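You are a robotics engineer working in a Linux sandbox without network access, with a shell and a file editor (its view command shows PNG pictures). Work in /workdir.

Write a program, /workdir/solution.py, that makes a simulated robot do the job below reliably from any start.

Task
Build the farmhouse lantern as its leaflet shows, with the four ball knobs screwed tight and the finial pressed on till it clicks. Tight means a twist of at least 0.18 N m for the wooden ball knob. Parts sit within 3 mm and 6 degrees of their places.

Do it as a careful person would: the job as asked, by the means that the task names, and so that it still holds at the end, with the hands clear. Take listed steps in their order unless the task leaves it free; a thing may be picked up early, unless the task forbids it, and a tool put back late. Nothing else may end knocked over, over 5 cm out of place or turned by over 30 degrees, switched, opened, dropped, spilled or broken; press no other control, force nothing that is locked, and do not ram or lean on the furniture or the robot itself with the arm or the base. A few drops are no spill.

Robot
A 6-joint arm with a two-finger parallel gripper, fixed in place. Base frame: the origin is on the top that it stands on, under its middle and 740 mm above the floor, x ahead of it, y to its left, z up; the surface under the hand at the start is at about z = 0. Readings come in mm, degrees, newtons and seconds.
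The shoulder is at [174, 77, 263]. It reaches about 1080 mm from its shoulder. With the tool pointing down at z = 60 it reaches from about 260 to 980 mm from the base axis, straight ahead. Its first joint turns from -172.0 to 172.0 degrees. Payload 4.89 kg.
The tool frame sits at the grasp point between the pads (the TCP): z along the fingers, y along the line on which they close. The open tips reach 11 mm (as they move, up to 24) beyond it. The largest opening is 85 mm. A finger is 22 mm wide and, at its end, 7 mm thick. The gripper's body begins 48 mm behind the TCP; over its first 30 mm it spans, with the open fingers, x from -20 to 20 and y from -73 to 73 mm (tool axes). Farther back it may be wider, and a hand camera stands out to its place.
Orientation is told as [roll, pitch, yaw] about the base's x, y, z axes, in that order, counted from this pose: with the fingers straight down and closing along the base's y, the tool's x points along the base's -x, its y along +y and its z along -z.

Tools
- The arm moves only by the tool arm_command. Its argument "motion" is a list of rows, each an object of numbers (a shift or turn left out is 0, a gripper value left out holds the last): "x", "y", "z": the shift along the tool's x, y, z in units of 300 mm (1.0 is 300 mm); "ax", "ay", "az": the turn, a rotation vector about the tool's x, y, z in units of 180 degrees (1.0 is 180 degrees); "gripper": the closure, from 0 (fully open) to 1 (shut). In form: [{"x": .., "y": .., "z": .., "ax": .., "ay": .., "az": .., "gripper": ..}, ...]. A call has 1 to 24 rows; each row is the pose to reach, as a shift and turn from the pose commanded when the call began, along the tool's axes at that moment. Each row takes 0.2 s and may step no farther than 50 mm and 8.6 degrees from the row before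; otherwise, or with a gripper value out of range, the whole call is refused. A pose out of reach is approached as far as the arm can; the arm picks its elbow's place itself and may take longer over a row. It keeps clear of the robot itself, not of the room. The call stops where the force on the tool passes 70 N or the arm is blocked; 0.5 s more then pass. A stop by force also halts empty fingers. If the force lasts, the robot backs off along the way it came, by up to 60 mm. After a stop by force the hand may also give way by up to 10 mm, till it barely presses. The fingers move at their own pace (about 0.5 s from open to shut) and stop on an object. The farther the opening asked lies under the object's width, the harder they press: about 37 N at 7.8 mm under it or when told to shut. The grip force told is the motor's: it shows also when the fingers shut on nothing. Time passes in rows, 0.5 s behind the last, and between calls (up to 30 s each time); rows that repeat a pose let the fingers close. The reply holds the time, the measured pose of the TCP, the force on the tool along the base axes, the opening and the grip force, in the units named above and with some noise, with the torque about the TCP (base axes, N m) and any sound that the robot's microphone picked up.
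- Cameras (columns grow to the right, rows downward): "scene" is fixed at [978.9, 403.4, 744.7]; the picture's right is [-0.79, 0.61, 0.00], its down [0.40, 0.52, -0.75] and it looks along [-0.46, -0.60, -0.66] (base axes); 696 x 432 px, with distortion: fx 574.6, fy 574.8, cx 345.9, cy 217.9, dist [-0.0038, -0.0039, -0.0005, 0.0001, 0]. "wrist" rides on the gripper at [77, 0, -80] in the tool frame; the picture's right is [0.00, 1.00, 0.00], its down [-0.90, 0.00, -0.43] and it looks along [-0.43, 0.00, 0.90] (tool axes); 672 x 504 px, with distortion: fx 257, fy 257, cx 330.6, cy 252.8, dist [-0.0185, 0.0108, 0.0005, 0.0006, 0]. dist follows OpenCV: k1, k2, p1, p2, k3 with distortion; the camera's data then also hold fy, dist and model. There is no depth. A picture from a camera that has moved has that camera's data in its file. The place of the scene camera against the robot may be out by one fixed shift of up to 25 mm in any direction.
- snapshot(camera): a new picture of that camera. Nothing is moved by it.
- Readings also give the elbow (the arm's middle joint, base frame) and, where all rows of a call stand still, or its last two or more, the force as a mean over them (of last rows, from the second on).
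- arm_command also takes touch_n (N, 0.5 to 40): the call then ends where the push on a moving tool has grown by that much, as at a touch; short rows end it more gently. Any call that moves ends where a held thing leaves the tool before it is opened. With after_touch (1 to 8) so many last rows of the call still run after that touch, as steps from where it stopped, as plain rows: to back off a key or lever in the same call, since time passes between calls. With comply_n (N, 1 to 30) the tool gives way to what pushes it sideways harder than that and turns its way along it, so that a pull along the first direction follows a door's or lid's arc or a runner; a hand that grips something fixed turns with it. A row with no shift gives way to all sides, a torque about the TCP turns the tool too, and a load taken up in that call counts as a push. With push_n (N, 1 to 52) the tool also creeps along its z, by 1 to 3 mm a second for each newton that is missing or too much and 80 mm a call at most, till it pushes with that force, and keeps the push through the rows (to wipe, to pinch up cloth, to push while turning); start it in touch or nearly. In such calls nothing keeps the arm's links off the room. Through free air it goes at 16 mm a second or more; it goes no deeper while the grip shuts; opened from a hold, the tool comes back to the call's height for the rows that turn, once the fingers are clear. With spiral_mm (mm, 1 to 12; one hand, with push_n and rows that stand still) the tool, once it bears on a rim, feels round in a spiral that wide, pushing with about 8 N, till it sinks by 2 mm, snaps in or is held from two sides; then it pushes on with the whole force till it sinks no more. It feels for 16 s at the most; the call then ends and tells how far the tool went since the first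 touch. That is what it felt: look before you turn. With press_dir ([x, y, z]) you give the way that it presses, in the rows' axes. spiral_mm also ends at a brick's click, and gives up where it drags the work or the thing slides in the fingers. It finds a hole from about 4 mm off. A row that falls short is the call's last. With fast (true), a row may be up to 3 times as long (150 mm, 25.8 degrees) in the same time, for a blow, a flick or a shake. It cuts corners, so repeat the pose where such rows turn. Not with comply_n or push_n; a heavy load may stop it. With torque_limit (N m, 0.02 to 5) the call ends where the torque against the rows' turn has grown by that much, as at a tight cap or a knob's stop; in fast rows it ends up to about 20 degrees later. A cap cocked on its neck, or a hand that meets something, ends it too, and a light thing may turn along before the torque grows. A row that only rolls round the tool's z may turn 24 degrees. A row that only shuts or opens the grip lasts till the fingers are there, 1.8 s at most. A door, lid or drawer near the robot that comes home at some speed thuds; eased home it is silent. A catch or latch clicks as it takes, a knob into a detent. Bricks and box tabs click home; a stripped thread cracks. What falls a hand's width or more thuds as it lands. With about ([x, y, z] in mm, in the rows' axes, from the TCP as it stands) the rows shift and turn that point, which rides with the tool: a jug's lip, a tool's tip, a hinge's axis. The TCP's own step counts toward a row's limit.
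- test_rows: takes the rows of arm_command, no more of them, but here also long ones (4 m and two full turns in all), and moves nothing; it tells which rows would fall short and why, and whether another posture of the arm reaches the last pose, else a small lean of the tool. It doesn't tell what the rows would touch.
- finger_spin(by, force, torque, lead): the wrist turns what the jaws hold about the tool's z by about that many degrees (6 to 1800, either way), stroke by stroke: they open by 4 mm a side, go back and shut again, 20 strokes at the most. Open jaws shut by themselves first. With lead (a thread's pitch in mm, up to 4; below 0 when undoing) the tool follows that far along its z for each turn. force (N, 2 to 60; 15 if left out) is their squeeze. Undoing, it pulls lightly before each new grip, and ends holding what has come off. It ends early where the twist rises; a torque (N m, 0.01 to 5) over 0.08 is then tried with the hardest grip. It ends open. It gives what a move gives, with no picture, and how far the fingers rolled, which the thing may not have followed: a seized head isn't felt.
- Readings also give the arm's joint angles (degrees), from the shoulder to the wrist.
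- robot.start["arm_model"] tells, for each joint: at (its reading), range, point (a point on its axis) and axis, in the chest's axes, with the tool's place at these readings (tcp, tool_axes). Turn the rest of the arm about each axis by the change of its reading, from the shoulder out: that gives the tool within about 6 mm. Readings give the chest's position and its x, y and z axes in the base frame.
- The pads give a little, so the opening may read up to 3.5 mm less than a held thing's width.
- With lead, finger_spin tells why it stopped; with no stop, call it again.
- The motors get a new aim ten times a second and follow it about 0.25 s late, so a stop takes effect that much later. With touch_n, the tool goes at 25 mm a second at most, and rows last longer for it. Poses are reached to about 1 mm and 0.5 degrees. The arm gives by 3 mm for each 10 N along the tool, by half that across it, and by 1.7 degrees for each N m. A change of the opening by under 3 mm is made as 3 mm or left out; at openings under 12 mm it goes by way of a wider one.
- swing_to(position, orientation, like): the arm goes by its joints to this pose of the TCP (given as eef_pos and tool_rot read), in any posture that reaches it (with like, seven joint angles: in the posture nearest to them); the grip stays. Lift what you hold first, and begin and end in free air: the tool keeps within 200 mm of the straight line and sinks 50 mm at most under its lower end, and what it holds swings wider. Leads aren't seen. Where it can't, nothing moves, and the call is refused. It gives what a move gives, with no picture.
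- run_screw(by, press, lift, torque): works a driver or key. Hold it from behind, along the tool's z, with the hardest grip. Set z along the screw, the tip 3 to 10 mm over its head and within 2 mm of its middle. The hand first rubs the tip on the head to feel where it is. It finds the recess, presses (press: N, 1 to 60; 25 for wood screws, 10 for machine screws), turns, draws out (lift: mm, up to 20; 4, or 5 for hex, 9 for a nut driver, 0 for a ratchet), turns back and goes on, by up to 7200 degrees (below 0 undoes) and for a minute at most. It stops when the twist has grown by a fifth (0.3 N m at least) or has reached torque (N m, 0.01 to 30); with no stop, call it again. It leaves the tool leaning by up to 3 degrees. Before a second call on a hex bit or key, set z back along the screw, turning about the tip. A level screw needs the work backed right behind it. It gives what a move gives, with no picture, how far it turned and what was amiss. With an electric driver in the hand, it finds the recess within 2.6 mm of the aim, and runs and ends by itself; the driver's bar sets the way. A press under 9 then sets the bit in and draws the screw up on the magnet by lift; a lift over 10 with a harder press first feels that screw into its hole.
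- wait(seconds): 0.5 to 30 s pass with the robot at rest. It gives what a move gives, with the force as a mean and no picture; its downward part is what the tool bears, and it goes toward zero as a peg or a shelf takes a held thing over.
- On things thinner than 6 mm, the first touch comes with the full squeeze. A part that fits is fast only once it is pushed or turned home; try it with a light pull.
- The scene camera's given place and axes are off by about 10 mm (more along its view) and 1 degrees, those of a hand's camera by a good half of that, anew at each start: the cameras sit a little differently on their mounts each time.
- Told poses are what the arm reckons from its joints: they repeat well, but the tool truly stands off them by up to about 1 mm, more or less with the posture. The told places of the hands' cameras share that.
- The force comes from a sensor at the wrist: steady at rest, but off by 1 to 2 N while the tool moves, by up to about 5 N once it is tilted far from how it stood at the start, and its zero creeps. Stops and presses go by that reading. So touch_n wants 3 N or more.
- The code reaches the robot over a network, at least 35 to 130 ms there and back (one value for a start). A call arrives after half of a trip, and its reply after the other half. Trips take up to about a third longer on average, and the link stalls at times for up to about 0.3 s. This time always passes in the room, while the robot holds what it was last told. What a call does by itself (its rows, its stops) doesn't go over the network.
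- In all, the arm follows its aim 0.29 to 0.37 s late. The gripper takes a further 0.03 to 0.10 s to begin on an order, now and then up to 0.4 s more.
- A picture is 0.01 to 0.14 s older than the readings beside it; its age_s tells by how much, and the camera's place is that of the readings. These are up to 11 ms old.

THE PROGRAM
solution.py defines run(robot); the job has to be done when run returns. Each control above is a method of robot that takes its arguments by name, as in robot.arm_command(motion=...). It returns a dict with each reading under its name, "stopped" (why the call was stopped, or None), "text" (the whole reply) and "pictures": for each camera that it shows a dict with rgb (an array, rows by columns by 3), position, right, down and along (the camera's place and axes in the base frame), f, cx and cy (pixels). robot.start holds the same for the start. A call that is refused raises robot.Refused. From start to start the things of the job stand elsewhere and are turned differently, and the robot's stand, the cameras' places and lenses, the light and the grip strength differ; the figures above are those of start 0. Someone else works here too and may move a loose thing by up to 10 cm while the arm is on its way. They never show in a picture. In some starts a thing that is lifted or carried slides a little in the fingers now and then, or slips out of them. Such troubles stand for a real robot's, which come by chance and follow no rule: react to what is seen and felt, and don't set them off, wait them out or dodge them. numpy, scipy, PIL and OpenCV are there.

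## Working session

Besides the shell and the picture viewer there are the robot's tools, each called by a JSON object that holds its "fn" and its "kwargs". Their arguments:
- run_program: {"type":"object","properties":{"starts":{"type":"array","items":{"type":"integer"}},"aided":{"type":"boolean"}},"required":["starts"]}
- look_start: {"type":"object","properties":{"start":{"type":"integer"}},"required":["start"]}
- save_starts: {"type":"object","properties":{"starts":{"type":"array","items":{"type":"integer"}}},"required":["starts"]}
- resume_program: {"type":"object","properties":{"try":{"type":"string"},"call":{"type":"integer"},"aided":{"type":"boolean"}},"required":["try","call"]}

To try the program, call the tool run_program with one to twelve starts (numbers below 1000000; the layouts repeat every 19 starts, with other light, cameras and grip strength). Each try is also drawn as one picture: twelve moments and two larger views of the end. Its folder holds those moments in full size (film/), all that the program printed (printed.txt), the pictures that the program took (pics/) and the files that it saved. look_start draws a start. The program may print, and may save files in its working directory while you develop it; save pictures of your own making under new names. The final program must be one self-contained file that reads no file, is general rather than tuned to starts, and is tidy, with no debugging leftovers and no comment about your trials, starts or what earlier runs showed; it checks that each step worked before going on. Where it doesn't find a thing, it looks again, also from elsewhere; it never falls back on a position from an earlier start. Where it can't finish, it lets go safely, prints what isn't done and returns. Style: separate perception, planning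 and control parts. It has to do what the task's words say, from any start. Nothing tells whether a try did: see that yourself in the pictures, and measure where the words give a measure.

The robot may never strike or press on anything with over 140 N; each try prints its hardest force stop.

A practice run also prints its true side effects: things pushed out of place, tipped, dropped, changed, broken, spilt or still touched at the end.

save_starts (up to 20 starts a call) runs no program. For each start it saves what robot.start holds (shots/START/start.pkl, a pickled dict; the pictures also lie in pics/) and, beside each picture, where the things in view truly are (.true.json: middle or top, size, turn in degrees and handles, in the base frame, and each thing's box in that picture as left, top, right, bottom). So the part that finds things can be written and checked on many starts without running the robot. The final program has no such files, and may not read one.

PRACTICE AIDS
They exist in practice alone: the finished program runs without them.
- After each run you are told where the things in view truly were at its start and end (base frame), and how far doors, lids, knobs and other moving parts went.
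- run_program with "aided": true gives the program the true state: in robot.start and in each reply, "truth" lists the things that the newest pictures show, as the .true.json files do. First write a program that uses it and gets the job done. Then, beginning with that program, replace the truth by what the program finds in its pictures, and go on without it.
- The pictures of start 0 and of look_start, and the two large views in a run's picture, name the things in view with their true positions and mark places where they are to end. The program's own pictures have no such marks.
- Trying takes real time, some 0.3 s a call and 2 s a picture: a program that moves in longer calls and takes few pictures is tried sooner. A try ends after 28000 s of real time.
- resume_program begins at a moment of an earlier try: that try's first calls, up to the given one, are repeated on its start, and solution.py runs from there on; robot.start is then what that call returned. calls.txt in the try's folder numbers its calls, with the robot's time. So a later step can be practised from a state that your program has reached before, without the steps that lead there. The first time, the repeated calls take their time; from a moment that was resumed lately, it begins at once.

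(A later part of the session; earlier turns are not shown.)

View /workdir/v/a.png

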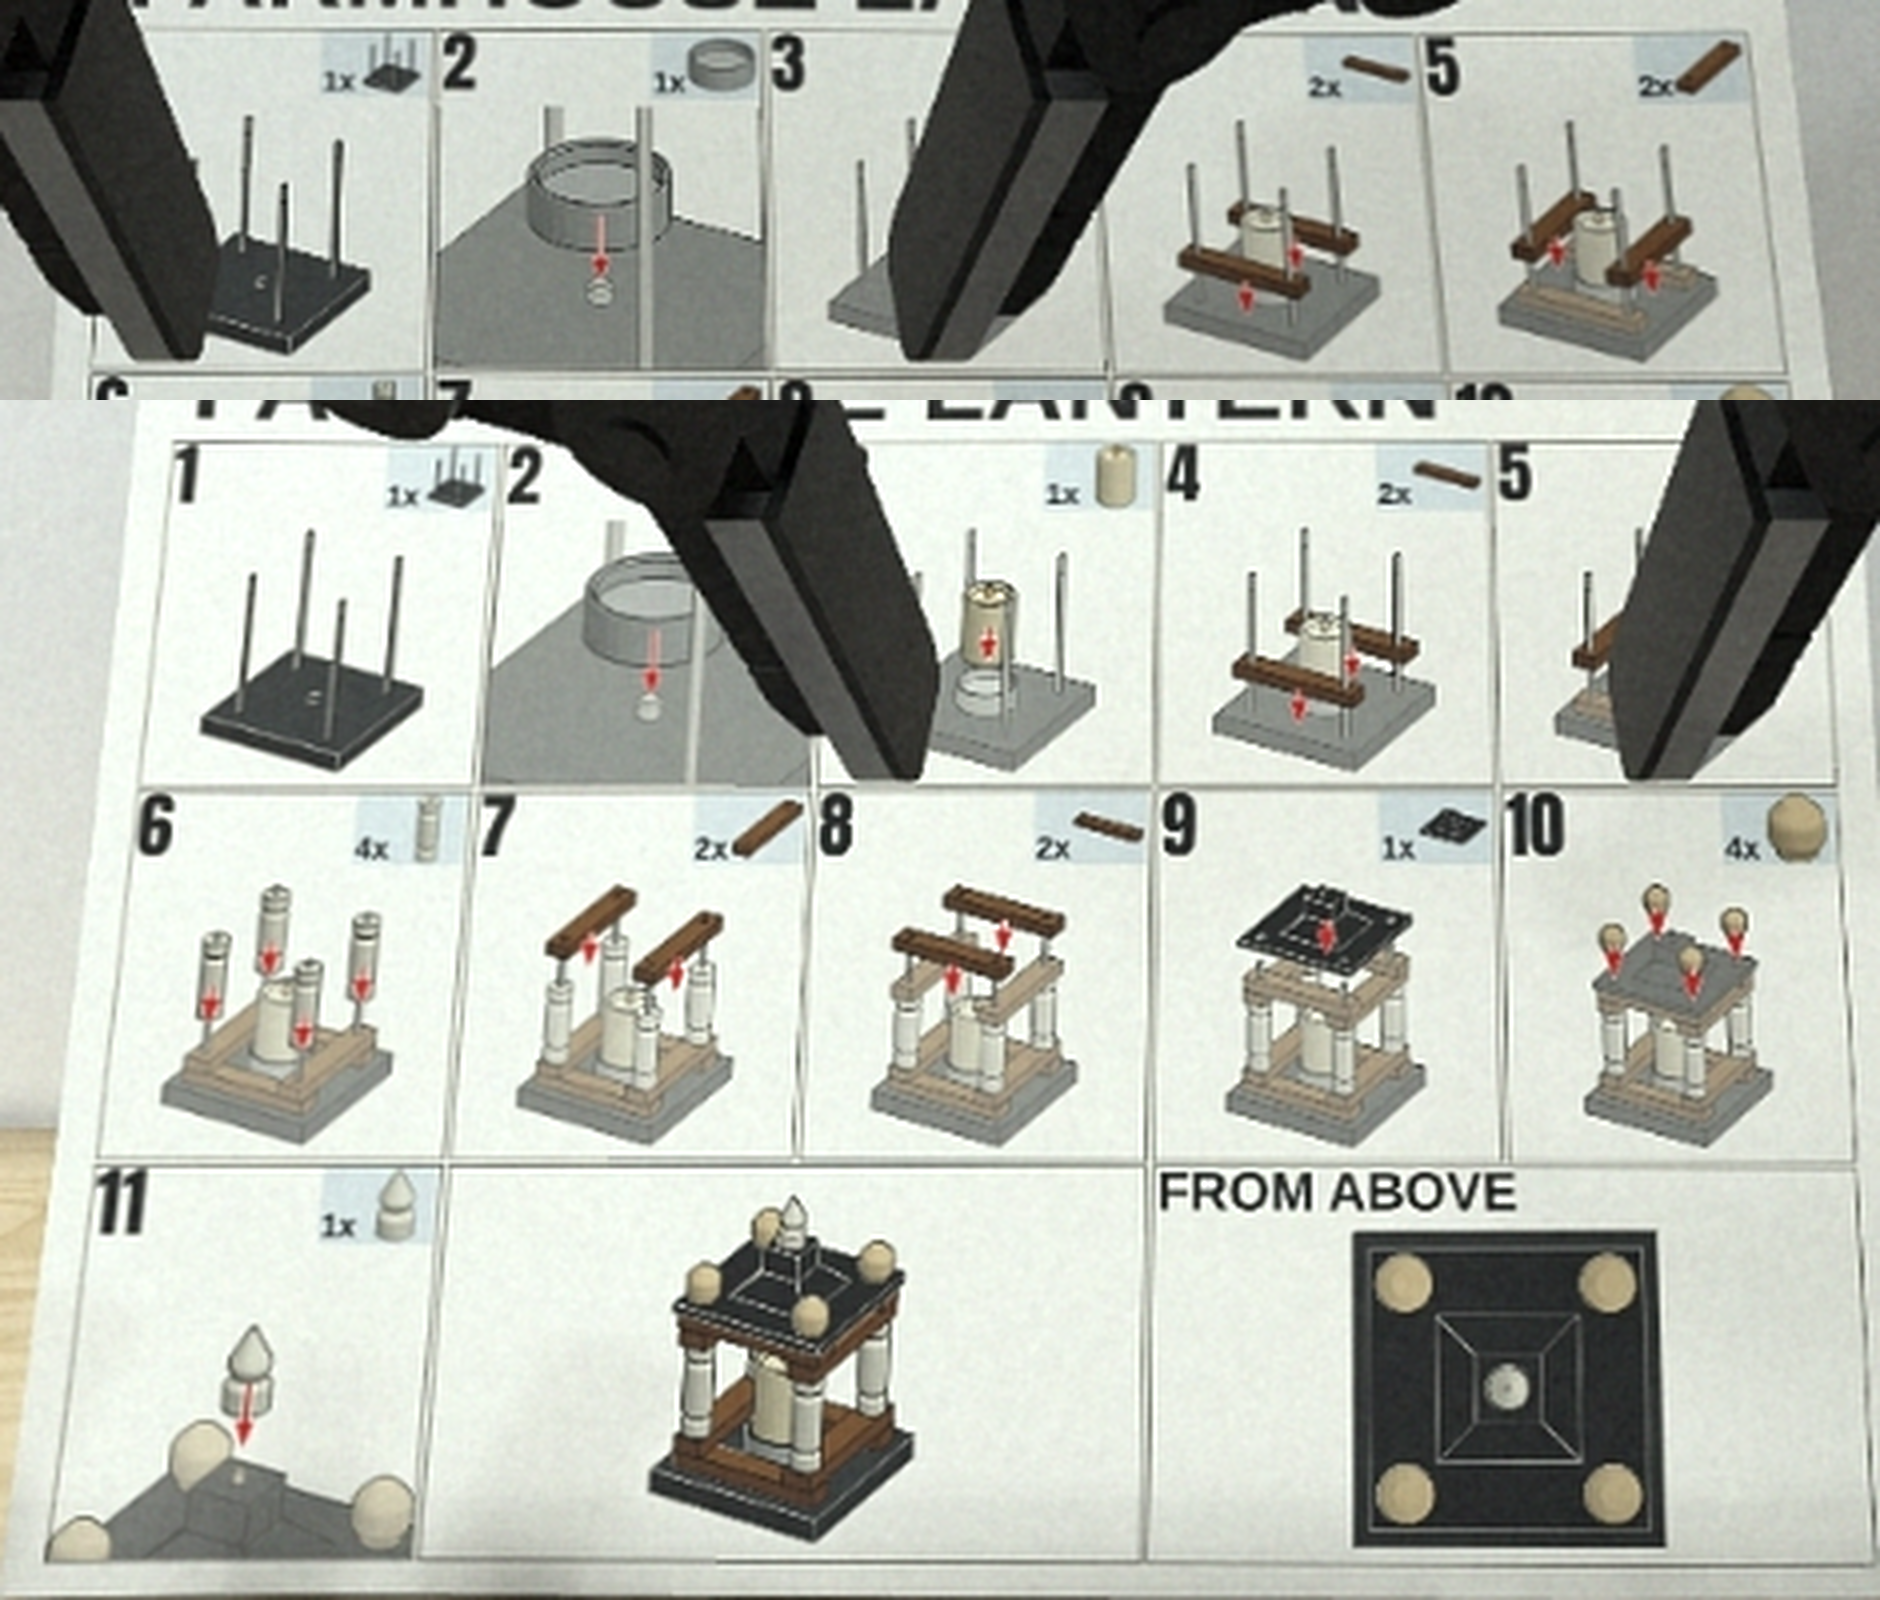

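```bash
cd /workdir; df -h . | tail -1; mkdir -p dev; cat > dev/base0.py <<'E'
import numpy as np, pickle, time, os, json
from scipy.spatial.transform import Rotation as Rot
R0=np.diag([-1.,1.,-1.])
def rot_of(r): return Rot.from_euler('xyz',r,degrees=True).as_matrix()@R0
def Rz(d): return Rot.from_euler('z',d,degrees=True).as_matrix()
def Rx(d): return Rot.from_euler('x',d,degrees=True).as_matrix()
def Ry(d): return Rot.from_euler('y',d,degrees=True).as_matrix()
class A:
    def __init__(s,robot):
        s.r=robot; s.last=robot.start; s.log=[]
    def pose(s): return np.array(s.last['eef_pos']),rot_of(s.last['tool_rot'])
    def show(s,tag):
        l=s.last
        print(tag,l['stopped'],l['eef_pos'],l['tool_rot'],'F',l['force'],'M',l['moment'],'op',l['opening'],l['finger_force'],'t',l['clock'])
        ex=[x for x in l['text'].split('\n') if x.split(':')[0] not in ('clock','eef_pos','tool_rot','force','moment','opening','finger_force','joint angles','elbow','chest position','chest axes',"joints allow a turn about the tool's z of")]
        if ex: print('    >>',ex)
    def go(s,p,R,g=None,step=40,hold=0,**kw):
        for _ in range(6):
            p0,Ra=s.pose()
            d=Ra.T@(np.array(p)-p0); w=Rot.from_matrix(Ra.T@R).as_rotvec(degrees=True)
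            n=int(max(np.linalg.norm(d)/step,np.linalg.norm(w)/8))+1
            rows=[]
            for i in range(1,min(n+hold,24)+1):
                a=d*min(i,n)/n/300;b=w*min(i,n)/n/180
                r=dict(x=a[0],y=a[1],z=a[2],ax=b[0],ay=b[1],az=b[2])
                if g is not None: r['gripper']=g
                rows.append({k:float(v) for k,v in r.items()})
            s.last=s.r.arm_command(motion=rows,**kw)
            s.show('go %s'%np.round(p,1))
            if n<=24 or s.last['stopped']: break
    def rel(s,x=0,y=0,z=0,g=None,n=1,**kw):
        rows=[dict(x=x/300,y=y/300,z=z/300,**({} if g is None else dict(gripper=g)))]*n
        s.last=s.r.arm_command(motion=rows,**kw); s.show(f'rel {x} {y} {z} g={g}')
    def snap(s,c='wrist',tag=''):
        r=s.r.snapshot(camera=c)
        p=dict(r['pictures'][c]); p.update(eef=s.last['eef_pos'],rot=s.last['tool_rot'],opening=s.last['opening'],tag=tag,cam=c,truth=r.get('truth'))
        s.log.append(p)
        return r
    def save(s):
        import cv2
        for p in s.log: p['png']=cv2.imencode('.png',p.pop('rgb'))[1]
        pickle.dump(s.log,open('log.pkl','wb'))
E
cat dev/base0.py > solution.py; cat >> solution.py <<'E'
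def run(robot):
    a=A(robot)
    a.go([430,-260,280],R0)
    def cam():
        r=a.snap(); p=r['pictures']['wrist']; P,R=a.pose()
        C=np.c_[p['right'],p['down'],p['along']]
        print('   cam',p['position'],np.round(R.T@(p['position']-P),2),np.round(Rot.from_matrix(R.T@C).as_rotvec(degrees=True),2),np.round(Rot.from_matrix(C).as_euler('xyz',degrees=True),2),list(r.keys()))
    cam()
    for i in range(3):
        a.last=robot.wait(seconds=0.5); a.show('wait'); cam()
    for i in range(2): a.rel(); cam()
    for d in (0.3,0.3,0.3,-0.3,-0.3,-0.3,1,1,-1,-1): a.rel(y=d)
    for d in (0.5,0.5,-0.5,-0.5): a.rel(x=d)
    for d in (20,-20,20,-20): a.rel(x=d); a.rel(n=2)
    for g in (0.1,0.2,0.3,0.4,0.5,0.6,0.7,0.8,0.9,1.0,0): a.rel(g=g); a.snap(tag='g')
    for p,yaw,tx,ty in [((780,-300,260),0,0,-20),((780,-130,260),0,0,-20),((600,-130,270),0,0,0),((600,-330,270),0,0,0),((600,-330,270),-60,0,0),((430,-330,270),-90,0,0),((430,-200,270),-140,0,0),((250,-330,270),-170,0,0),((250,-330,270),-90,0,0),((300,-330,270),-30,20,0),((430,-250,270),30,-20,0),((430,-250,270),30,0,25)]:
        a.go(p,Rx(tx)@Ry(-ty)@Rz(yaw)@R0,hold=1); cam()
    a.save()
E
```

```text
/dev/vda        252G  1.5G   80G   2% /
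```

{"fn": "run_program", "kwargs": {"starts": [4]}}

```text
start 4: the program ran to its end; ended at 72 s after 80 calls; force stops 0; side effects: none; picture: runs/003_start4/film.png
truly, at the start (base frame, mm): slate lantern base middle [437.0, -246.0, 98.0], turned -180.0 degrees; candle cup middle [482.0, -401.0, 20.0], turned -180.0 degrees; flameless candle middle [392.0, -401.0, 51.0], turned -180.0 degrees; lantern rail middle [286.0, -122.0, 16.0], turned 39.0 degrees; lantern rail middle [756.0, -172.0, 16.0], turned -3.0 degrees; lantern rail middle [274.0, -216.0, 16.0], turned 5.0 degrees; lantern rail middle [622.0, -217.0, 16.0], turned 177.0 degrees; white spindle middle [322.0, -435.0, 49.0], turned -54.0 degrees; white spindle middle [552.0, -442.0, 49.0], turned -51.0 degrees; white spindle middle [228.0, -455.0, 49.0], turned 74.0 degrees; white spindle middle [653.0, -450.0, 49.0], turned 111.0 degrees; lantern rail middle [97.0, -318.0, 16.0], turned -16.0 degrees; lantern rail middle [622.0, -274.0, 16.0], turned 176.0 degrees; lantern rail middle [247.0, -371.0, 16.0], turned 177.0 degrees; lantern rail middle [662.0, -357.0, 16.0], turned -137.0 degrees; lantern roof middle [84.0, -439.0, 37.0], turned 90.0 degrees
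truly, at the end (base frame, mm): slate lantern base middle [437.0, -246.0, 98.0], turned -180.0 degrees; candle cup middle [482.0, -401.0, 20.0], turned -180.0 degrees; flameless candle middle [392.0, -401.0, 51.0], turned -180.0 degrees; lantern rail middle [286.0, -122.0, 16.0], turned 39.0 degrees; lantern rail middle [756.0, -172.0, 16.0], turned -3.0 degrees; lantern rail middle [274.0, -216.0, 16.0], turned 5.0 degrees; lantern rail middle [622.0, -217.0, 16.0], turned 177.0 degrees; white spindle middle [322.0, -435.0, 49.0], turned -54.0 degrees; white spindle middle [552.0, -442.0, 49.0], turned -51.0 degrees; white spindle middle [228.0, -455.0, 49.0], turned 74.0 degrees; white spindle middle [653.0, -450.0, 49.0], turned 111.0 degrees; lantern rail middle [97.0, -318.0, 16.0], turned -16.0 degrees; lantern rail middle [622.0, -274.0, 16.0], turned 176.0 degrees; lantern rail middle [247.0, -371.0, 16.0], turned 177.0 degrees; lantern rail middle [662.0, -357.0, 16.0], turned -137.0 degrees; lantern roof middle [84.0, -439.0, 37.0], turned 90.0 degrees
', 'text', 'taken', 'pictures']
go [ 600 -330  270] None [600.1, -330.3, 270.3] [0.2, 0.0, 0.2] F [0.2, 0.5, 0.1] M [-0.07, 0.03, -0.01] op 85.1 0.1 t 52.3
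   cam [ 524.4 -330.6  350.2] [ 75.7    0.24 -79.9 ] [-19.93 -20.    88.37] [ 1.5454e+02 -1.5000e-01  9.0210e+01] ['stopped', 'text', 'taken', 'pictures']
go [ 600 -330  270] None [600.0, -329.6, 270.1] [-0.1, -0.3, -60.2] F [-0.1, 0.2, 0.2] M [-0.04, -0.01, 0.0] op 85.1 0.0 t 55.0
   cam [ 563.  -262.7  350. ] [ 76.02   1.   -80.3 ] [-19.97 -20.03  88.42] [1.542e+02 1.200e-01 2.975e+01] ['stopped', 'text', 'taken', 'pictures']
go [ 430 -330  270] None [430.3, -329.7, 270.3] [-0.1, 0.2, -90.2] F [0.1, -0.4, -0.2] M [0.07, 0.03, 0.0] op 85.1 0.1 t 57.0
   cam [ 431.9 -253.3  350.9] [ 76.69   1.19 -80.34] [-19.94 -20.02  88.37] [ 1.5473e+02  1.5000e-01 -2.0000e-01] ['stopped', 'text', 'taken', 'pictures']
go [ 430 -200  270] None [429.2, -199.4, 269.8] [0.2, -0.2, -140.0] F [0.4, -0.6, 0.0] M [0.08, 0.04, 0.0] op 85.1 0.1 t 59.5
   cam [ 489.3 -149.9  349.5] [ 77.58   0.99 -79.97] [-19.97 -20.01  88.32] [154.31  -0.16 -49.95] ['stopped', 'text', 'taken', 'pictures']
go [ 250 -330  270] None [250.6, -331.3, 270.3] [-0.1, 0.0, -169.9] F [0.9, -0.3, 0.0] M [0.04, 0.14, 0.0] op 85.1 0.0 t 61.7
   cam [ 327.5 -318.   350.1] [ 78.04   0.25 -79.8 ] [-20.07 -20.03  88.31] [ 1.5443e+02  9.0000e-02 -7.9840e+01] ['stopped', 'text', 'taken', 'pictures']
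go [ 250 -330  270] None [250.3, -329.4, 269.7] [0.0, -0.2, -90.1] F [0.5, -0.5, 0.1] M [0.06, 0.06, 0.0] op 85.1 0.0 t 64.8
   cam [ 251.5 -252.5  349.7] [ 76.62   1.07 -80.27] [-19.98 -19.97  88.47] [ 1.5433e+02 -3.0000e-02 -1.8000e-01] ['stopped', 'text', 'taken', 'pictures']
go [ 300 -330  270] None [299.6, -330.4, 269.7] [17.7, 10.0, -28.3] F [-0.2, 0.2, 0.6] M [-0.03, -0.05, 0.0] op 85.1 0.0 t 67.5
   cam [ 233.9 -321.9  357.7] [ 76.22   0.54 -79.52] [-19.97 -20.06  88.39] [164.97 -17.36  58.51] ['stopped', 'text', 'taken', 'pictures']
go [ 430 -250  270] None [430.1, -249.7, 270.6] [-17.3, 9.9, 28.3] F [0.0, -1.1, -0.2] M [0.05, 0.01, -0.01] op 85.1 0.0 t 70.4
   cam [ 364.6 -258.9  359.2] [ 76.34  -0.87 -79.97] [-19.98 -20.01  88.38] [164.86  17.05 121.36] ['stopped', 'text', 'taken', 'pictures']
go [ 430 -250  270] None [430.1, -249.8, 269.1] [-13.7, -21.6, 32.9] F [0.2, -0.3, 0.3] M [0.01, 0.04, 0.01] op 85.1 0.1 t 72.3
   cam [ 336.9 -288.6  313.3] [ 76.08  -0.86 -79.73] [-19.96 -19.94  88.38] [132.39  12.71 117.78] ['stopped', 'text', 'taken', 'pictures']
```

```bash
cd /workdir; head -52 runs/003_start4/printed.txt | cut -c1-130; python3 -c "
import pickle,numpy as np
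L=pickle.load(open('runs/003_start4/log.pkl','rb'))
print({k:v for k,v in L[3].items() if k!='png'})
"
```

```text
go [ 430 -260  280] None [430.2, -259.6, 279.6] [-0.1, 0.2, 0.0] F [-0.1, 0.0, -0.2] M [-0.03, -0.03, 0.01] op 85.1 0.1 t 1.5
   cam [ 354.5 -259.5  360.1] [ 7.598e+01 -4.000e-02 -8.024e+01] [-20.06 -20.06  88.39] [1.5462e+02 1.0000e-01 8.9980e+01] ['stopp
wait None [429.8, -259.9, 279.8] [-0.1, 0.0, 0.0] F [-0.1, -0.5, -0.3] M [0.04, -0.02, 0.01] op 85.1 0.1 t 2.7
    >> ['mean force: [-0.16, -0.28, -0.19]']
   cam [ 354.1 -259.8  360.1] [ 7.57e+01 -4.00e-02 -8.03e+01] [-19.99 -19.97  88.4 ] [1.5452e+02 9.0000e-02 8.9980e+01] ['stopped'
wait None [429.8, -259.9, 279.8] [-0.1, 0.0, 0.0] F [0.0, -0.4, 0.0] M [0.02, -0.01, 0.01] op 85.1 0.1 t 4.2
    >> ['mean force: [-0.12, -0.31, -0.24]']
   cam [ 354.1 -259.8  360.1] [ 7.57e+01 -4.00e-02 -8.03e+01] [-19.99 -19.97  88.41] [1.5453e+02 8.0000e-02 8.9980e+01] ['stopped'
wait None [429.8, -259.9, 279.8] [-0.1, 0.0, 0.0] F [-0.4, -0.4, -0.3] M [0.02, -0.06, 0.01] op 85.1 0.0 t 5.4
    >> ['mean force: [-0.12, -0.33, -0.21]']
   cam [ 354.1 -259.8  360.1] [ 7.57e+01 -4.00e-02 -8.03e+01] [-19.99 -19.97  88.41] [1.5453e+02 8.0000e-02 8.9980e+01] ['stopped'
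rel 0 0 0 g=None None [429.9, -259.9, 279.8] [-0.1, 0.0, 0.0] F [0.0, -0.3, -0.2] M [0.01, 0.0, 0.01] op 85.1 0.1 t 6.4
    >> ['mean force: [-0.11, -0.38, -0.21]']
   cam [ 354.1 -259.8  360.1] [ 7.58e+01 -4.00e-02 -8.03e+01] [-19.99 -19.97  88.4 ] [1.5453e+02 9.0000e-02 8.9980e+01] ['stopped'
rel 0 0 0 g=None None [429.8, -259.9, 279.8] [-0.1, 0.0, 0.0] F [-0.2, -0.3, -0.1] M [0.01, -0.03, 0.01] op 85.1 0.0 t 7.5
    >> ['mean force: [-0.12, -0.3, -0.22]']
   cam [ 354.1 -259.8  360.1] [ 7.57e+01 -4.00e-02 -8.03e+01] [-19.99 -19.97  88.41] [1.5452e+02 8.0000e-02 8.9980e+01] ['stopped'
rel 0 0.3 0 g=None None [429.8, -259.9, 279.8] [-0.1, 0.0, 0.0] F [-0.1, -0.1, -0.2] M [-0.01, -0.02, 0.0] op 85.1 0.1 t 8.6
rel 0 0.3 0 g=None None [429.8, -259.9, 279.8] [-0.1, 0.0, 0.0] F [-0.1, -0.4, -0.3] M [0.02, -0.02, 0.01] op 85.1 0.0 t 9.5
rel 0 0.3 0 g=None None [429.8, -259.9, 279.8] [-0.1, 0.0, 0.0] F [-0.4, -0.3, -0.2] M [0.02, -0.06, 0.01] op 85.1 0.0 t 10.5
rel 0 -0.3 0 g=None None [429.8, -259.9, 279.8] [-0.1, 0.0, 0.0] F [0.0, -0.2, -0.4] M [-0.01, -0.01, 0.01] op 85.1 0.1 t 11.4
rel 0 -0.3 0 g=None None [429.8, -259.9, 279.8] [-0.1, 0.0, 0.0] F [0.1, -0.3, 0.0] M [0.0, 0.0, 0.01] op 85.1 0.1 t 12.3
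rel 0 -0.3 0 g=None None [429.8, -259.9, 279.8] [-0.1, 0.0, 0.0] F [0.0, -0.4, -0.2] M [0.03, -0.01, 0.01] op 85.1 0.0 t 13.3
rel 0 1 0 g=None None [429.5, -259.0, 280.0] [-0.1, 0.0, 0.0] F [-0.2, -0.3, -0.3] M [0.03, -0.02, 0.0] op 85.1 0.0 t 14.2
rel 0 1 0 g=None None [430.3, -257.7, 279.7] [-0.1, 0.0, 0.0] F [0.3, -0.4, 0.2] M [0.05, 0.05, 0.01] op 85.1 0.0 t 15.3
rel 0 -1 0 g=None None [429.6, -258.8, 279.7] [-0.1, 0.0, 0.0] F [0.0, 0.0, -0.1] M [-0.02, 0.01, 0.01] op 85.1 0.0 t 16.2
rel 0 -1 0 g=None None [430.0, -259.9, 279.7] [-0.1, 0.0, 0.0] F [0.1, -0.2, -0.4] M [0.0, 0.02, 0.01] op 85.1 0.1 t 17.1
rel 0.5 0 0 g=None None [429.0, -260.2, 279.8] [-0.1, 0.0, 0.0] F [0.1, -0.3, -0.2] M [0.02, 0.02, 0.01] op 85.1 0.1 t 18.1
rel 0.5 0 0 g=None None [429.0, -260.1, 279.9] [-0.1, 0.0, 0.0] F [0.0, 0.0, 0.0] M [-0.01, 0.0, 0.01] op 85.1 0.1 t 19.0
rel -0.5 0 0 g=None None [429.0, -260.1, 279.9] [-0.1, 0.0, 0.0] F [0.0, -0.1, 0.1] M [-0.01, 0.01, 0.01] op 85.1 0.1 t 19.9
rel -0.5 0 0 g=None None [429.9, -259.8, 279.8] [-0.1, 0.0, 0.0] F [0.2, -0.4, 0.1] M [0.05, 0.03, -0.01] op 85.1 0.1 t 20.9
rel 20 0 0 g=None None [410.5, -260.4, 279.6] [-0.1, -0.1, 0.0] F [0.4, -0.1, 0.0] M [0.0, 0.06, 0.01] op 85.1 0.0 t 21.8
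rel 0 0 0 g=None None [410.6, -260.3, 279.6] [-0.1, 0.0, 0.0] F [0.3, -0.3, 0.3] M [0.03, 0.05, 0.02] op 85.1 0.1 t 22.9
    >> ['mean force: [0.43, -0.12, 0.05]']
rel -20 0 0 g=None None [430.3, -259.9, 279.5] [-0.1, 0.1, 0.0] F [-0.1, -0.3, -0.4] M [0.03, -0.02, 0.0] op 85.1 0.1 t 23.9
rel 0 0 0 g=None None [430.1, -260.0, 279.6] [-0.1, 0.0, 0.0] F [0.1, -0.2, -0.1] M [0.02, 0.0, 0.0] op 85.1 0.0 t 25.0
    >> ['mean force: [0.07, -0.25, -0.13]']
rel 20 0 0 g=None None [410.1, -260.6, 279.3] [-0.1, -0.1, 0.0] F [0.5, 0.3, 0.2] M [-0.04, 0.08, 0.01] op 85.1 0.0 t 25.9
rel 0 0 0 g=None None [410.3, -260.4, 279.2] [-0.1, 0.0, 0.0] F [0.3, 0.3, 0.0] M [-0.05, 0.05, 0.01] op 85.1 0.0 t 27.1
    >> ['mean force: [0.47, 0.09, 0.07]']
rel -20 0 0 g=None None [430.3, -260.0, 279.7] [-0.1, 0.1, 0.0] F [0.0, 0.0, 0.0] M [-0.02, -0.02, 0.01] op 85.1 0.0 t 28.0
rel 0 0 0 g=None None [430.1, -260.1, 279.7] [-0.1, 0.0, 0.0] F [-0.3, 0.1, -0.1] M [-0.03, -0.04, 0.01] op 85.1 0.1 t 29.1
    >> ['mean force: [-0.1, -0.01, -0.11]']
rel 0 0 0 g=0.1 None [430.1, -260.1, 279.7] [-0.1, 0.0, 0.0] F [0.1, 0.0, 0.0] M [-0.02, 0.01, 0.01] op 77.1 0.2 t 30.2
    >> ['mean force: [-0.06, -0.02, -0.12]']
rel 0 0 0 g=0.2 None [430.1, -260.1, 279.6] [-0.1, 0.0, 0.0] F [-0.1, 0.0, 0.0] M [-0.02, -0.02, 0.01] op 68.0 0.1 t 31.5
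    >> ['mean force: [-0.03, -0.02, -0.12]']
rel 0 0 0 g=0.3 None [430.1, -260.0, 279.6] [-0.1, 0.0, 0.0] F [-0.2, 0.1, -0.3] M [-0.03, -0.04, 0.01] op 60.0 0.0 t 32.8
    >> ['mean force: [-0.05, -0.03, -0.13]']
rel 0 0 0 g=0.4 None [430.1, -260.0, 279.5] [-0.1, 0.0, 0.0] F [0.0, 0.0, -0.1] M [-0.02, -0.01, 0.0] op 51.1 0.0 t 34.0
    >> ['mean force: [-0.04, -0.01, -0.18]']
rel 0 0 0 g=0.5 None [430.1, -260.0, 279.5] [-0.1, 0.0, 0.0] F [0.0, 0.0, -0.3] M [-0.02, -0.01, 0.0] op 42.0 0.1 t 35.3
{'position': array([ 354.1, -259.8,  360.1]), 'right': array([ 4.0e-04,  1.0e+00, -1.4e-03]), 'down': array([9.028e-01, 3.000e-04, 4.301e-01]), 'along': array([ 0.4301, -0.0014, -0.9028]), 'f': 257.0, 'cx': 330.6, 'cy': 252.8, 'fy': 257.0, 'dist': array([-0.0185,  0.0108,  0.0005,  0.0006,  0.    ]), 'model': 'radial', 'age_s': 0.027, 'eef': [429.8, -259.9, 279.8], 'rot': [-0.1, 0.0, 0.0], 'opening': 85.1, 'tag': '', 'cam': 'wrist', 'truth': None}
```

```bash
cd /workdir; cat > dev/ba0.py <<'E'
import pickle,sys,numpy as np,cv2
from scipy.spatial.transform import Rotation as Rot
from scipy.optimize import least_squares
R0=np.diag([-1.,1.,-1.])
L=pickle.load(open(sys.argv[1],'rb'))
L=[p for p in L if p['cam']=='wrist'][-12:]
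s=np.sin(np.radians(25.46));c=np.cos(np.radians(25.46))
MT=np.array([[0,1,0],[-c,0,-s],[-s,0,c]]).T
for p in L:
    p['im']=cv2.imdecode(p['png'],1); C=np.c_[p['right'],p['down'],p['along']]; p['C']=Rot.from_matrix(C).as_matrix()
    Rt=Rot.from_euler('xyz',p['rot'],degrees=True).as_matrix()@R0
    print(np.round(Rot.from_matrix(Rt.T@p['C']@MT.T).as_rotvec(degrees=True),2))
K=np.array([[257,0,330.6],[0,257,252.8],[0,0,1]]);D=L[0]['dist']
sift=cv2.SIFT_create(contrastThreshold=0.015,enable_precise_upscale=True)
mask=np.full((504,672),255,np.uint8);mask[310:]=0
for p in L:
    k,d=sift.detectAndCompute(cv2.cvtColor(p['im'],6),mask);p['d']=d
    p['u']=cv2.undistortPoints(np.array([x.pt for x in k])[:,None],K,D)[:,0]
M=[]
bf=cv2.BFMatcher()
for i in range(len(L)):
  for j in range(i):
    for a,b in bf.knnMatch(L[i]['d'],L[j]['d'],k=2):
        if a.distance<0.7*b.distance: M.append((i,j,*L[i]['u'][a.queryIdx],*L[j]['u'][a.trainIdx]))
M=np.array(M);I=M[:,0].astype(int);J=M[:,1].astype(int);print(len(M))
C=np.array([p['C'] for p in L]);P=np.array([p['position'] for p in L])
def geo(x,per=None):
    Cs=C@Rot.from_rotvec(x[3:6],degrees=True).as_matrix();Ps=P+C@x[:3]
    if per is not None:
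        Ps=Ps+per[:,:3];Cs=Rot.from_rotvec(per[:,3:],degrees=True).as_matrix()@Cs
    ua=np.c_[M[:,2:4]*(1+x[6])+x[7:9],np.ones(len(M))];ub=np.c_[M[:,4:6]*(1+x[6])+x[7:9],np.ones(len(M))]
    a=np.einsum('nij,nj->ni',Cs[I],ua);b=np.einsum('nij,nj->ni',Cs[J],ub)
    n=np.cross(a,b);t=Ps[J]-Ps[I];nn=(n*n).sum(1)
    sa=(np.cross(t,b)*n).sum(1)/nn;sb=(np.cross(t,a)*n).sum(1)/nn
    e=(t*n).sum(1)/np.sqrt(nn)/np.hypot(sa,sb)*257
    return e,Ps[I]+sa[:,None]*a
e,X=geo(np.zeros(9));ok=(abs(e)<12)&(X[:,2]>-40)&(X[:,2]<250);print(ok.sum(),np.median(abs(e[ok])))
for nf in (6,9):
    f=lambda x:geo(np.r_[x,np.zeros(9-nf)])[0][ok]
    x=np.zeros(nf)
    for fs in (3,1,.4): x=least_squares(f,x,loss='cauchy',f_scale=fs).x
    print(np.round(x,4),np.median(abs(f(x))))
    e,X=geo(np.r_[x,np.zeros(9-nf)]);z=X[ok&(abs(e)<.6),2];print(np.histogram(z,np.arange(-6,16))[0])
def f(x):
    per=x[6:].reshape(-1,6);e=geo(np.r_[x[:6],0,0,0],per)[0][ok]
    return np.r_[np.sign(e)*np.sqrt(np.log1p((e/.4)**2)),(per/[.4,.4,.4,.05,.05,.05]).ravel()]
r=least_squares(f,np.r_[x[:6],np.zeros(6*len(L))],max_nfev=30)
print(np.round(r.x[:6],2));print(np.round(r.x[6:].reshape(-1,6),2));e,X=geo(np.r_[r.x[:6],0,0,0],r.x[6:].reshape(-1,6));print(np.median(abs(e[ok])))
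z=X[ok&(abs(e)<.6),2];print(np.histogram(z,np.arange(-6,16))[0])
E
python3 dev/ba0.py runs/003_start4/log.pkl
cat dev/base0.py > solution.py; cat >> solution.py <<'E'
def run(robot):
    a=A(robot)
    P=[800,80,380]
    for yaw,g in [(37,0),(37,0.7),(-53,0.7),(-53,0),(-143,0.4)]:
        a.go(P,Rz(37)@Ry(-33)@Rz(yaw-37)@R0,g=g,hold=2); a.snap('scene')
    a.save()
E
```

```text
[ 0.05 -0.04  0.06]
[-0.07 -0.04  0.01]
[0.05 0.02 0.02]
[ 0.05 -0.   -0.01]
[ 0.03 -0.04  0.05]
[ 0.05 -0.01  0.  ]
[ 0.04 -0.03 -0.05]
[-0.01 -0.11 -0.06]
[-0.03 -0.01  0.08]
[ 0.05 -0.06  0.02]
[ 0.01 -0.04  0.01]
[-0.01  0.02 -0.  ]
2174
987 1.0499039294819446
[-6.39    0.1163  2.7684 -0.1578  0.2424 -0.1195] 0.2744951507756492
[ 4  3  2  9 10 24 40 27  7  7  7  3  4  4  7 17 11 15 10 13 11]
[-7.1368e+00 -4.6000e-03  1.7335e+00 -2.2250e-01  1.7020e-01 -1.0680e-01
 -3.6000e-03  3.7000e-03 -1.2000e-03] 0.2590640524224742
[ 2  3  3  7 19 32 35 18  8  5  7  1  3  6  8 17 10 16 10 15 10]
[-6.31  0.12  2.37 -0.17  0.21 -0.1 ]
[[ 0.26  0.01  0.33 -0.   -0.    0.03]
 [-0.19 -0.12 -0.05 -0.01  0.01 -0.04]
 [-0.05 -0.02  0.21 -0.01 -0.01 -0.02]
 [-0.    0.01  0.07 -0.   -0.01 -0.02]
 [ 0.11 -0.07 -0.22  0.01 -0.01 -0.  ]
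 [-0.12 -0.05 -0.14 -0.01  0.03 -0.  ]
 [-0.05 -0.01 -0.11 -0.   -0.   -0.01]
 [ 0.13  0.01  0.01  0.   -0.   -0.  ]
 [-0.14 -0.03 -0.09  0.01  0.01 -0.  ]
 [ 0.08  0.24  0.13  0.02 -0.    0.02]
 [ 0.13  0.03 -0.17  0.01  0.    0.01]
 [-0.15 -0.02  0.02  0.    0.02  0.04]]
0.22226033888705876
[ 3  2  5  5 10 20 22 39 18  6  7  6  4  5  7 15 13 10 17 14 14]
```

{"fn": "run_program", "kwargs": {"starts": [18]}}

```text
start 18: the program ran to its end; ended at 14 s after 10 calls; force stops 0; side effects: none; picture: runs/004_start18/film.png
truly, at the start (base frame, mm): slate lantern base middle [429.0, -255.0, 98.0], turned -180.0 degrees; candle cup middle [486.0, -415.0, 20.0], turned 65.0 degrees; flameless candle middle [391.0, -383.0, 51.0], turned 134.0 degrees; lantern rail middle [265.0, -107.0, 14.0], turned 86.0 degrees; lantern rail middle [614.0, -169.0, 16.0], turned 178.0 degrees; lantern rail middle [244.0, -227.0, 16.0], turned -179.0 degrees; lantern rail middle [611.0, -92.0, 7.0], turned 13.0 degrees; white spindle middle [294.0, -420.0, 49.0], turned -180.0 degrees; white spindle middle [680.0, -396.0, 49.0], turned 110.0 degrees; white spindle middle [236.0, -461.0, 49.0], turned 68.0 degrees; white spindle middle [619.0, -443.0, 49.0], turned -46.0 degrees; lantern rail middle [244.0, -284.0, 16.0], turned -180.0 degrees; lantern rail middle [614.0, -283.0, 16.0], turned 176.0 degrees; lantern rail middle [244.0, -341.0, 16.0], turned 179.0 degrees; lantern rail middle [614.0, -340.0, 16.0], turned 175.0 degrees; lantern roof middle [51.0, -396.0, 37.0], turned 18.0 degrees
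truly, at the end (base frame, mm): slate lantern base middle [429.0, -255.0, 98.0], turned -180.0 degrees; candle cup middle [486.0, -415.0, 20.0], turned 65.0 degrees; flameless candle middle [391.0, -383.0, 51.0], turned 134.0 degrees; lantern rail middle [265.0, -107.0, 14.0], turned 86.0 degrees; lantern rail middle [614.0, -169.0, 16.0], turned 178.0 degrees; lantern rail middle [244.0, -227.0, 16.0], turned -179.0 degrees; lantern rail middle [611.0, -92.0, 7.0], turned 13.0 degrees; white spindle middle [294.0, -420.0, 49.0], turned -180.0 degrees; white spindle middle [680.0, -396.0, 49.0], turned 110.0 degrees; white spindle middle [236.0, -461.0, 49.0], turned 68.0 degrees; white spindle middle [619.0, -443.0, 49.0], turned -46.0 degrees; lantern rail middle [244.0, -284.0, 16.0], turned -180.0 degrees; lantern rail middle [614.0, -283.0, 16.0], turned 176.0 degrees; lantern rail middle [244.0, -341.0, 16.0], turned 179.0 degrees; lantern rail middle [614.0, -340.0, 16.0], turned 175.0 degrees; lantern roof middle [51.0, -396.0, 37.0], turned 18.0 degrees
go [800  80 380] None [800.4, 80.8, 379.9] [0.1, -33.0, 36.9] F [0.0, -0.4, 0.6] M [-0.03, 0.03, 0.0] op 85.1 0.1 t 3.5
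    >> ['mean force: [0.17, -0.59, 1.05]']
go [800  80 380] None [799.0, 79.6, 380.8] [0.1, -33.0, 36.9] F [0.3, -0.5, 0.6] M [0.01, 0.08, 0.04] op 25.3 0.1 t 5.0
    >> ['mean force: [0.29, -0.63, 0.68]']
go [800  80 380] None [800.5, 80.4, 379.8] [33.0, -0.4, -52.8] F [0.4, -0.8, 1.3] M [0.0, 0.12, 0.06] op 25.6 0.0 t 8.7
    >> ['mean force: [0.41, -0.81, 1.06]']
go [800  80 380] None [799.9, 79.8, 379.7] [32.9, 0.1, -53.2] F [-0.3, -0.7, 1.2] M [0.0, 0.03, 0.01] op 85.1 0.1 t 10.2
    >> ['mean force: [0.06, -0.66, 0.96]']
go [800  80 380] None [799.8, 79.8, 379.6] [-0.1, 33.1, -142.9] F [0.4, -0.7, 1.1] M [-0.01, 0.11, 0.04] op 51.2 0.1 t 13.9
    >> ['mean force: [0.3, -0.97, 1.21]']
```

```bash
cd /workdir; cat > /tmp/a.py <<'E'
import pickle,numpy as np,cv2
from scipy.spatial.transform import Rotation as Rot
R0=np.diag([-1.,1.,-1.])
L=pickle.load(open('runs/004_start18/log.pkl','rb'))
out=[]
for k,p in enumerate(L[:4]):
    im=cv2.imdecode(p['png'],1); im=(255*(im/255.)**0.55).astype(np.uint8)
    Rt=Rot.from_euler('xyz',p['rot'],degrees=True).as_matrix()@R0
    ax=1 if k<2 else 0
    S=3
    u,z=np.meshgrid(np.arange(-110,110,1/S),np.arange(-210,50,1/S))
    X=np.array(p['eef'])+u[...,None]*Rt[:,ax]+z[...,None]*Rt[:,2]-p['position']
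    d=X@p['along'];mx=p['f']*(X@p['right'])/d+p['cx'];my=p['f']*(X@p['down'])/d+p['cy']
    o=cv2.remap(im,mx.astype('f4'),my.astype('f4'),cv2.INTER_CUBIC)
    for v in range(-100,101,20):
        cv2.line(o,((v+110)*S,0),((v+110)*S,780),(0,255,0) if v else (0,0,255),1);cv2.putText(o,str(v),((v+110)*S,775),0,.4,(0,0,255))
    for v in range(-200,41,20):
        cv2.line(o,(0,(v+210)*S),(660,(v+210)*S),(0,255,0) if v else (0,0,255),1);cv2.putText(o,str(v),(0,(v+210)*S),0,.4,(0,0,255))
    out.append(o)
cv2.imwrite('v/a.png',np.hstack([out[0],out[1],out[2]]))
E
python3 /tmp/a.py
```

```text
(no output)
```

View /workdir/v/a.png

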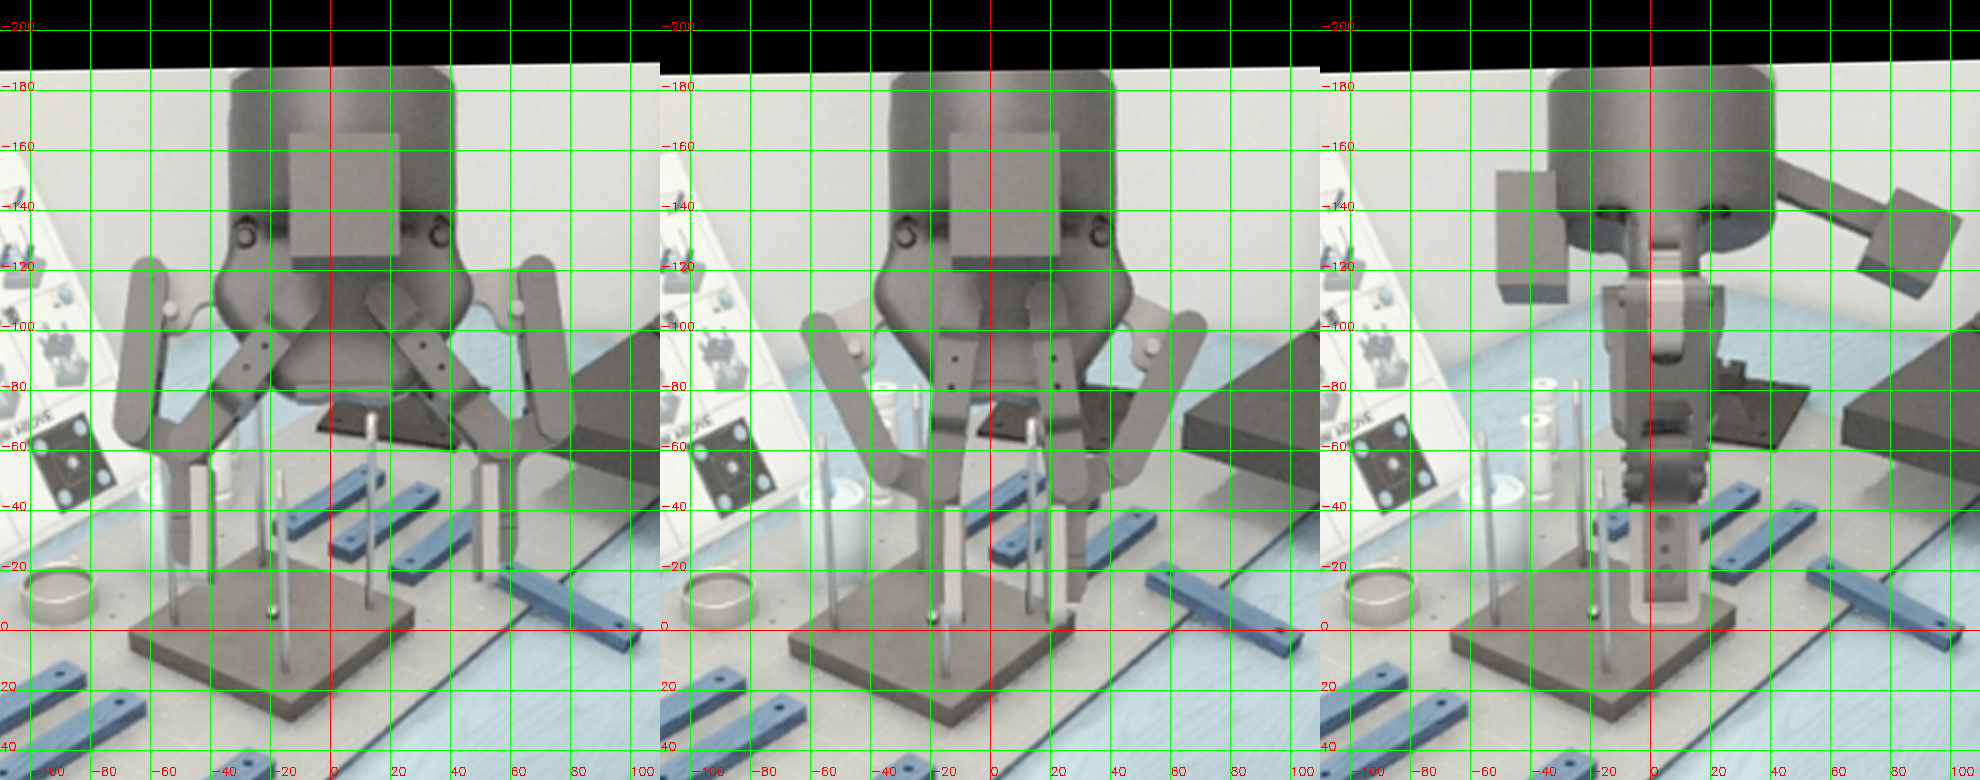

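```bash
cd /workdir
cat dev/base0.py > solution.py; cat >> solution.py <<'E'
def run(robot):
    a=A(robot)
    p,R=a.pose()
    a.go([p[0],p[1],300],R0)
    for p,yaw,tilt in [((600,-100,290),0,0),((830,-100,270),0,0),((800,-330,270),0,0),((800,-350,270),-70,0),((600,-370,290),-90,0),((400,-370,290),-90,0),((190,-400,290),-110,0),((130,-400,290),-170,0),((300,-280,290),-180,0),((500,-200,290),-180,0),((500,-200,290),-90,25),((500,-250,290),0,-20),((400,-130,290),70,0),((680,-130,290),90,0)]:
        a.go(p,Rz(yaw)@Ry(tilt)@R0,hold=2); a.snap(tag='survey')
    a.save()
E
```

```text
(no output)
```

{"fn": "run_program", "kwargs": {"starts": [1]}}

```text
start 1: the program ran to its end; ended at 42 s after 29 calls; force stops 0; side effects: none; picture: runs/005_start1/film.png
truly, at the start (base frame, mm): slate lantern base middle [429.0, -255.0, 98.0], turned -180.0 degrees; candle cup middle [557.0, -430.0, 20.0], turned -153.0 degrees; flameless candle middle [388.0, -440.0, 51.0], turned 45.0 degrees; lantern rail middle [244.0, -170.0, 16.0], turned -178.0 degrees; lantern rail middle [762.0, -121.0, 15.0], turned 81.0 degrees; lantern rail middle [268.0, -212.0, 16.0], turned -3.0 degrees; lantern rail middle [611.0, -166.0, 16.0], turned 160.0 degrees; white spindle middle [277.0, -455.0, 49.0], turned -44.0 degrees; white spindle middle [691.0, -413.0, 49.0], turned -123.0 degrees; white spindle middle [185.0, -452.0, 49.0], turned 64.0 degrees; white spindle middle [468.0, -360.0, 49.0], turned 29.0 degrees; lantern rail middle [244.0, -284.0, 16.0], turned -180.0 degrees; lantern rail middle [614.0, -283.0, 16.0], turned 176.0 degrees; lantern rail middle [244.0, -341.0, 16.0], turned 179.0 degrees; lantern rail middle [614.0, -340.0, 16.0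], turned 175.0 degrees; lantern roof middle [63.0, -365.0, 37.0], turned 53.0 degrees
truly, at the end (base frame, mm): slate lantern base middle [429.0, -255.0, 98.0], turned -180.0 degrees; candle cup middle [557.0, -430.0, 20.0], turned -153.0 degrees; flameless candle middle [388.0, -440.0, 51.0], turned 45.0 degrees; lantern rail middle [244.0, -170.0, 16.0], turned -178.0 degrees; lantern rail middle [762.0, -121.0, 15.0], turned 81.0 degrees; lantern rail middle [268.0, -212.0, 16.0], turned -3.0 degrees; lantern rail middle [611.0, -166.0, 16.0], turned 160.0 degrees; white spindle middle [691.0, -413.0, 49.0], turned -123.0 degrees; white spindle middle [468.0, -360.0, 49.0], turned 29.0 degrees; lantern rail middle [244.0, -284.0, 16.0], turned -180.0 degrees; lantern rail middle [614.0, -283.0, 16.0], turned 176.0 degrees; lantern rail middle [244.0, -341.0, 16.0], turned 179.0 degrees; lantern rail middle [614.0, -340.0, 16.0], turned 175.0 degrees; lantern roof middle [63.0, -365.0, 37.0], turned 53.0 degrees; wooden ball knob middle [704.0, -228.0, 24.0], turned -7.0 degrees; wooden ball knob middle [605.0, -55.0, 15.0], turned -175.0 degrees
[ 437.3 -404.3  300. ] None [438.1, -404.9, 299.7] [0.0, 0.0, 0.0] F [0.7, 0.0, 0.1] M [0.0, 0.1, 0.01] op 85.1 0.1 t 1.8
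go [ 600 -100  290] None [600.0, -100.0, 290.7] [0.0, 0.0, 0.0] F [0.0, -0.5, -0.1] M [0.07, -0.03, -0.01] op 85.1 0.0 t 4.8
    >> ['mean force: [0.37, 0.02, -0.17]']
go [ 830 -100  270] None [830.2, -100.1, 269.2] [0.0, 0.0, 0.0] F [-0.4, -0.1, -0.1] M [-0.01, -0.06, -0.01] op 85.1 0.1 t 7.2
    >> ['mean force: [0.24, -0.14, 0.09]']
go [ 800 -330  270] None [799.2, -330.5, 270.5] [0.0, 0.0, -0.1] F [0.0, 0.2, -0.6] M [-0.02, 0.0, -0.02] op 85.1 0.0 t 9.8
    >> ['mean force: [0.03, -0.55, -0.42]']
go [ 800 -350  270] None [800.3, -350.0, 269.9] [0.0, 0.0, -69.9] F [0.1, 0.2, -0.2] M [-0.03, 0.04, 0.0] op 85.1 0.1 t 12.9
    >> ['mean force: [0.0, 0.37, -0.22]']
go [ 600 -370  290] None [599.7, -368.6, 289.9] [0.3, 0.0, -90.0] F [0.1, 0.1, -0.2] M [0.0, 0.01, -0.02] op 85.1 0.0 t 15.3
    >> ['mean force: [-0.35, -0.13, -0.49]']
go [ 400 -370  290] None [400.1, -370.1, 291.2] [-0.3, 0.0, -89.9] F [0.2, -0.2, -0.2] M [0.04, 0.02, -0.01] op 85.1 0.0 t 17.6
    >> ['mean force: [-0.58, -0.26, -0.63]']
go [ 190 -400  290] None [189.8, -399.4, 289.7] [0.0, 0.1, -110.1] F [0.2, 0.1, -0.5] M [-0.01, 0.03, 0.0] op 85.1 0.1 t 20.0
    >> ['mean force: [-0.38, 0.11, -0.64]']
go [ 130 -400  290] None [130.0, -399.4, 289.9] [0.3, 0.2, -170.0] F [0.2, -0.1, -0.7] M [0.01, 0.04, 0.0] op 85.1 0.1 t 22.9
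    >> ['mean force: [0.03, 0.05, -0.55]']
go [ 300 -280  290] None [300.4, -280.9, 289.8] [-0.3, -0.3, 179.9] F [-0.4, -0.2, -0.6] M [0.02, -0.07, -0.01] op 85.1 0.0 t 25.4
    >> ['mean force: [0.51, 0.14, -0.49]']
go [ 500 -200  290] None [500.1, -199.3, 289.9] [0.1, -0.2, 179.9] F [-0.3, -0.5, -0.3] M [0.07, -0.04, 0.0] op 85.1 0.0 t 27.8
    >> ['mean force: [0.38, -0.06, -0.34]']
go [ 500 -200  290] None [500.1, -201.0, 289.8] [0.2, 25.1, -90.0] F [-1.4, -0.2, -0.1] M [0.02, -0.15, -0.06] op 85.1 0.0 t 31.5
    >> ['mean force: [-1.3, -0.36, 0.19]']
go [ 500 -250  290] None [500.3, -249.5, 290.4] [0.0, -20.2, 0.2] F [0.2, -0.4, 0.5] M [0.06, 0.05, 0.01] op 85.1 0.1 t 35.3
    >> ['mean force: [0.2, 0.02, 0.37]']
go [ 400 -130  290] None [400.0, -130.2, 289.5] [0.3, 0.2, 70.0] F [0.6, -0.3, -0.6] M [0.05, 0.07, -0.01] op 85.1 0.0 t 38.6
    >> ['mean force: [0.18, -0.16, -0.39]']
go [ 680 -130  290] None [679.8, -129.5, 291.4] [-0.3, 0.2, 89.8] F [0.1, 0.3, -0.3] M [-0.05, 0.02, 0.0] op 85.1 0.0 t 41.4
    >> ['mean force: [0.83, 0.12, -0.06]']
```

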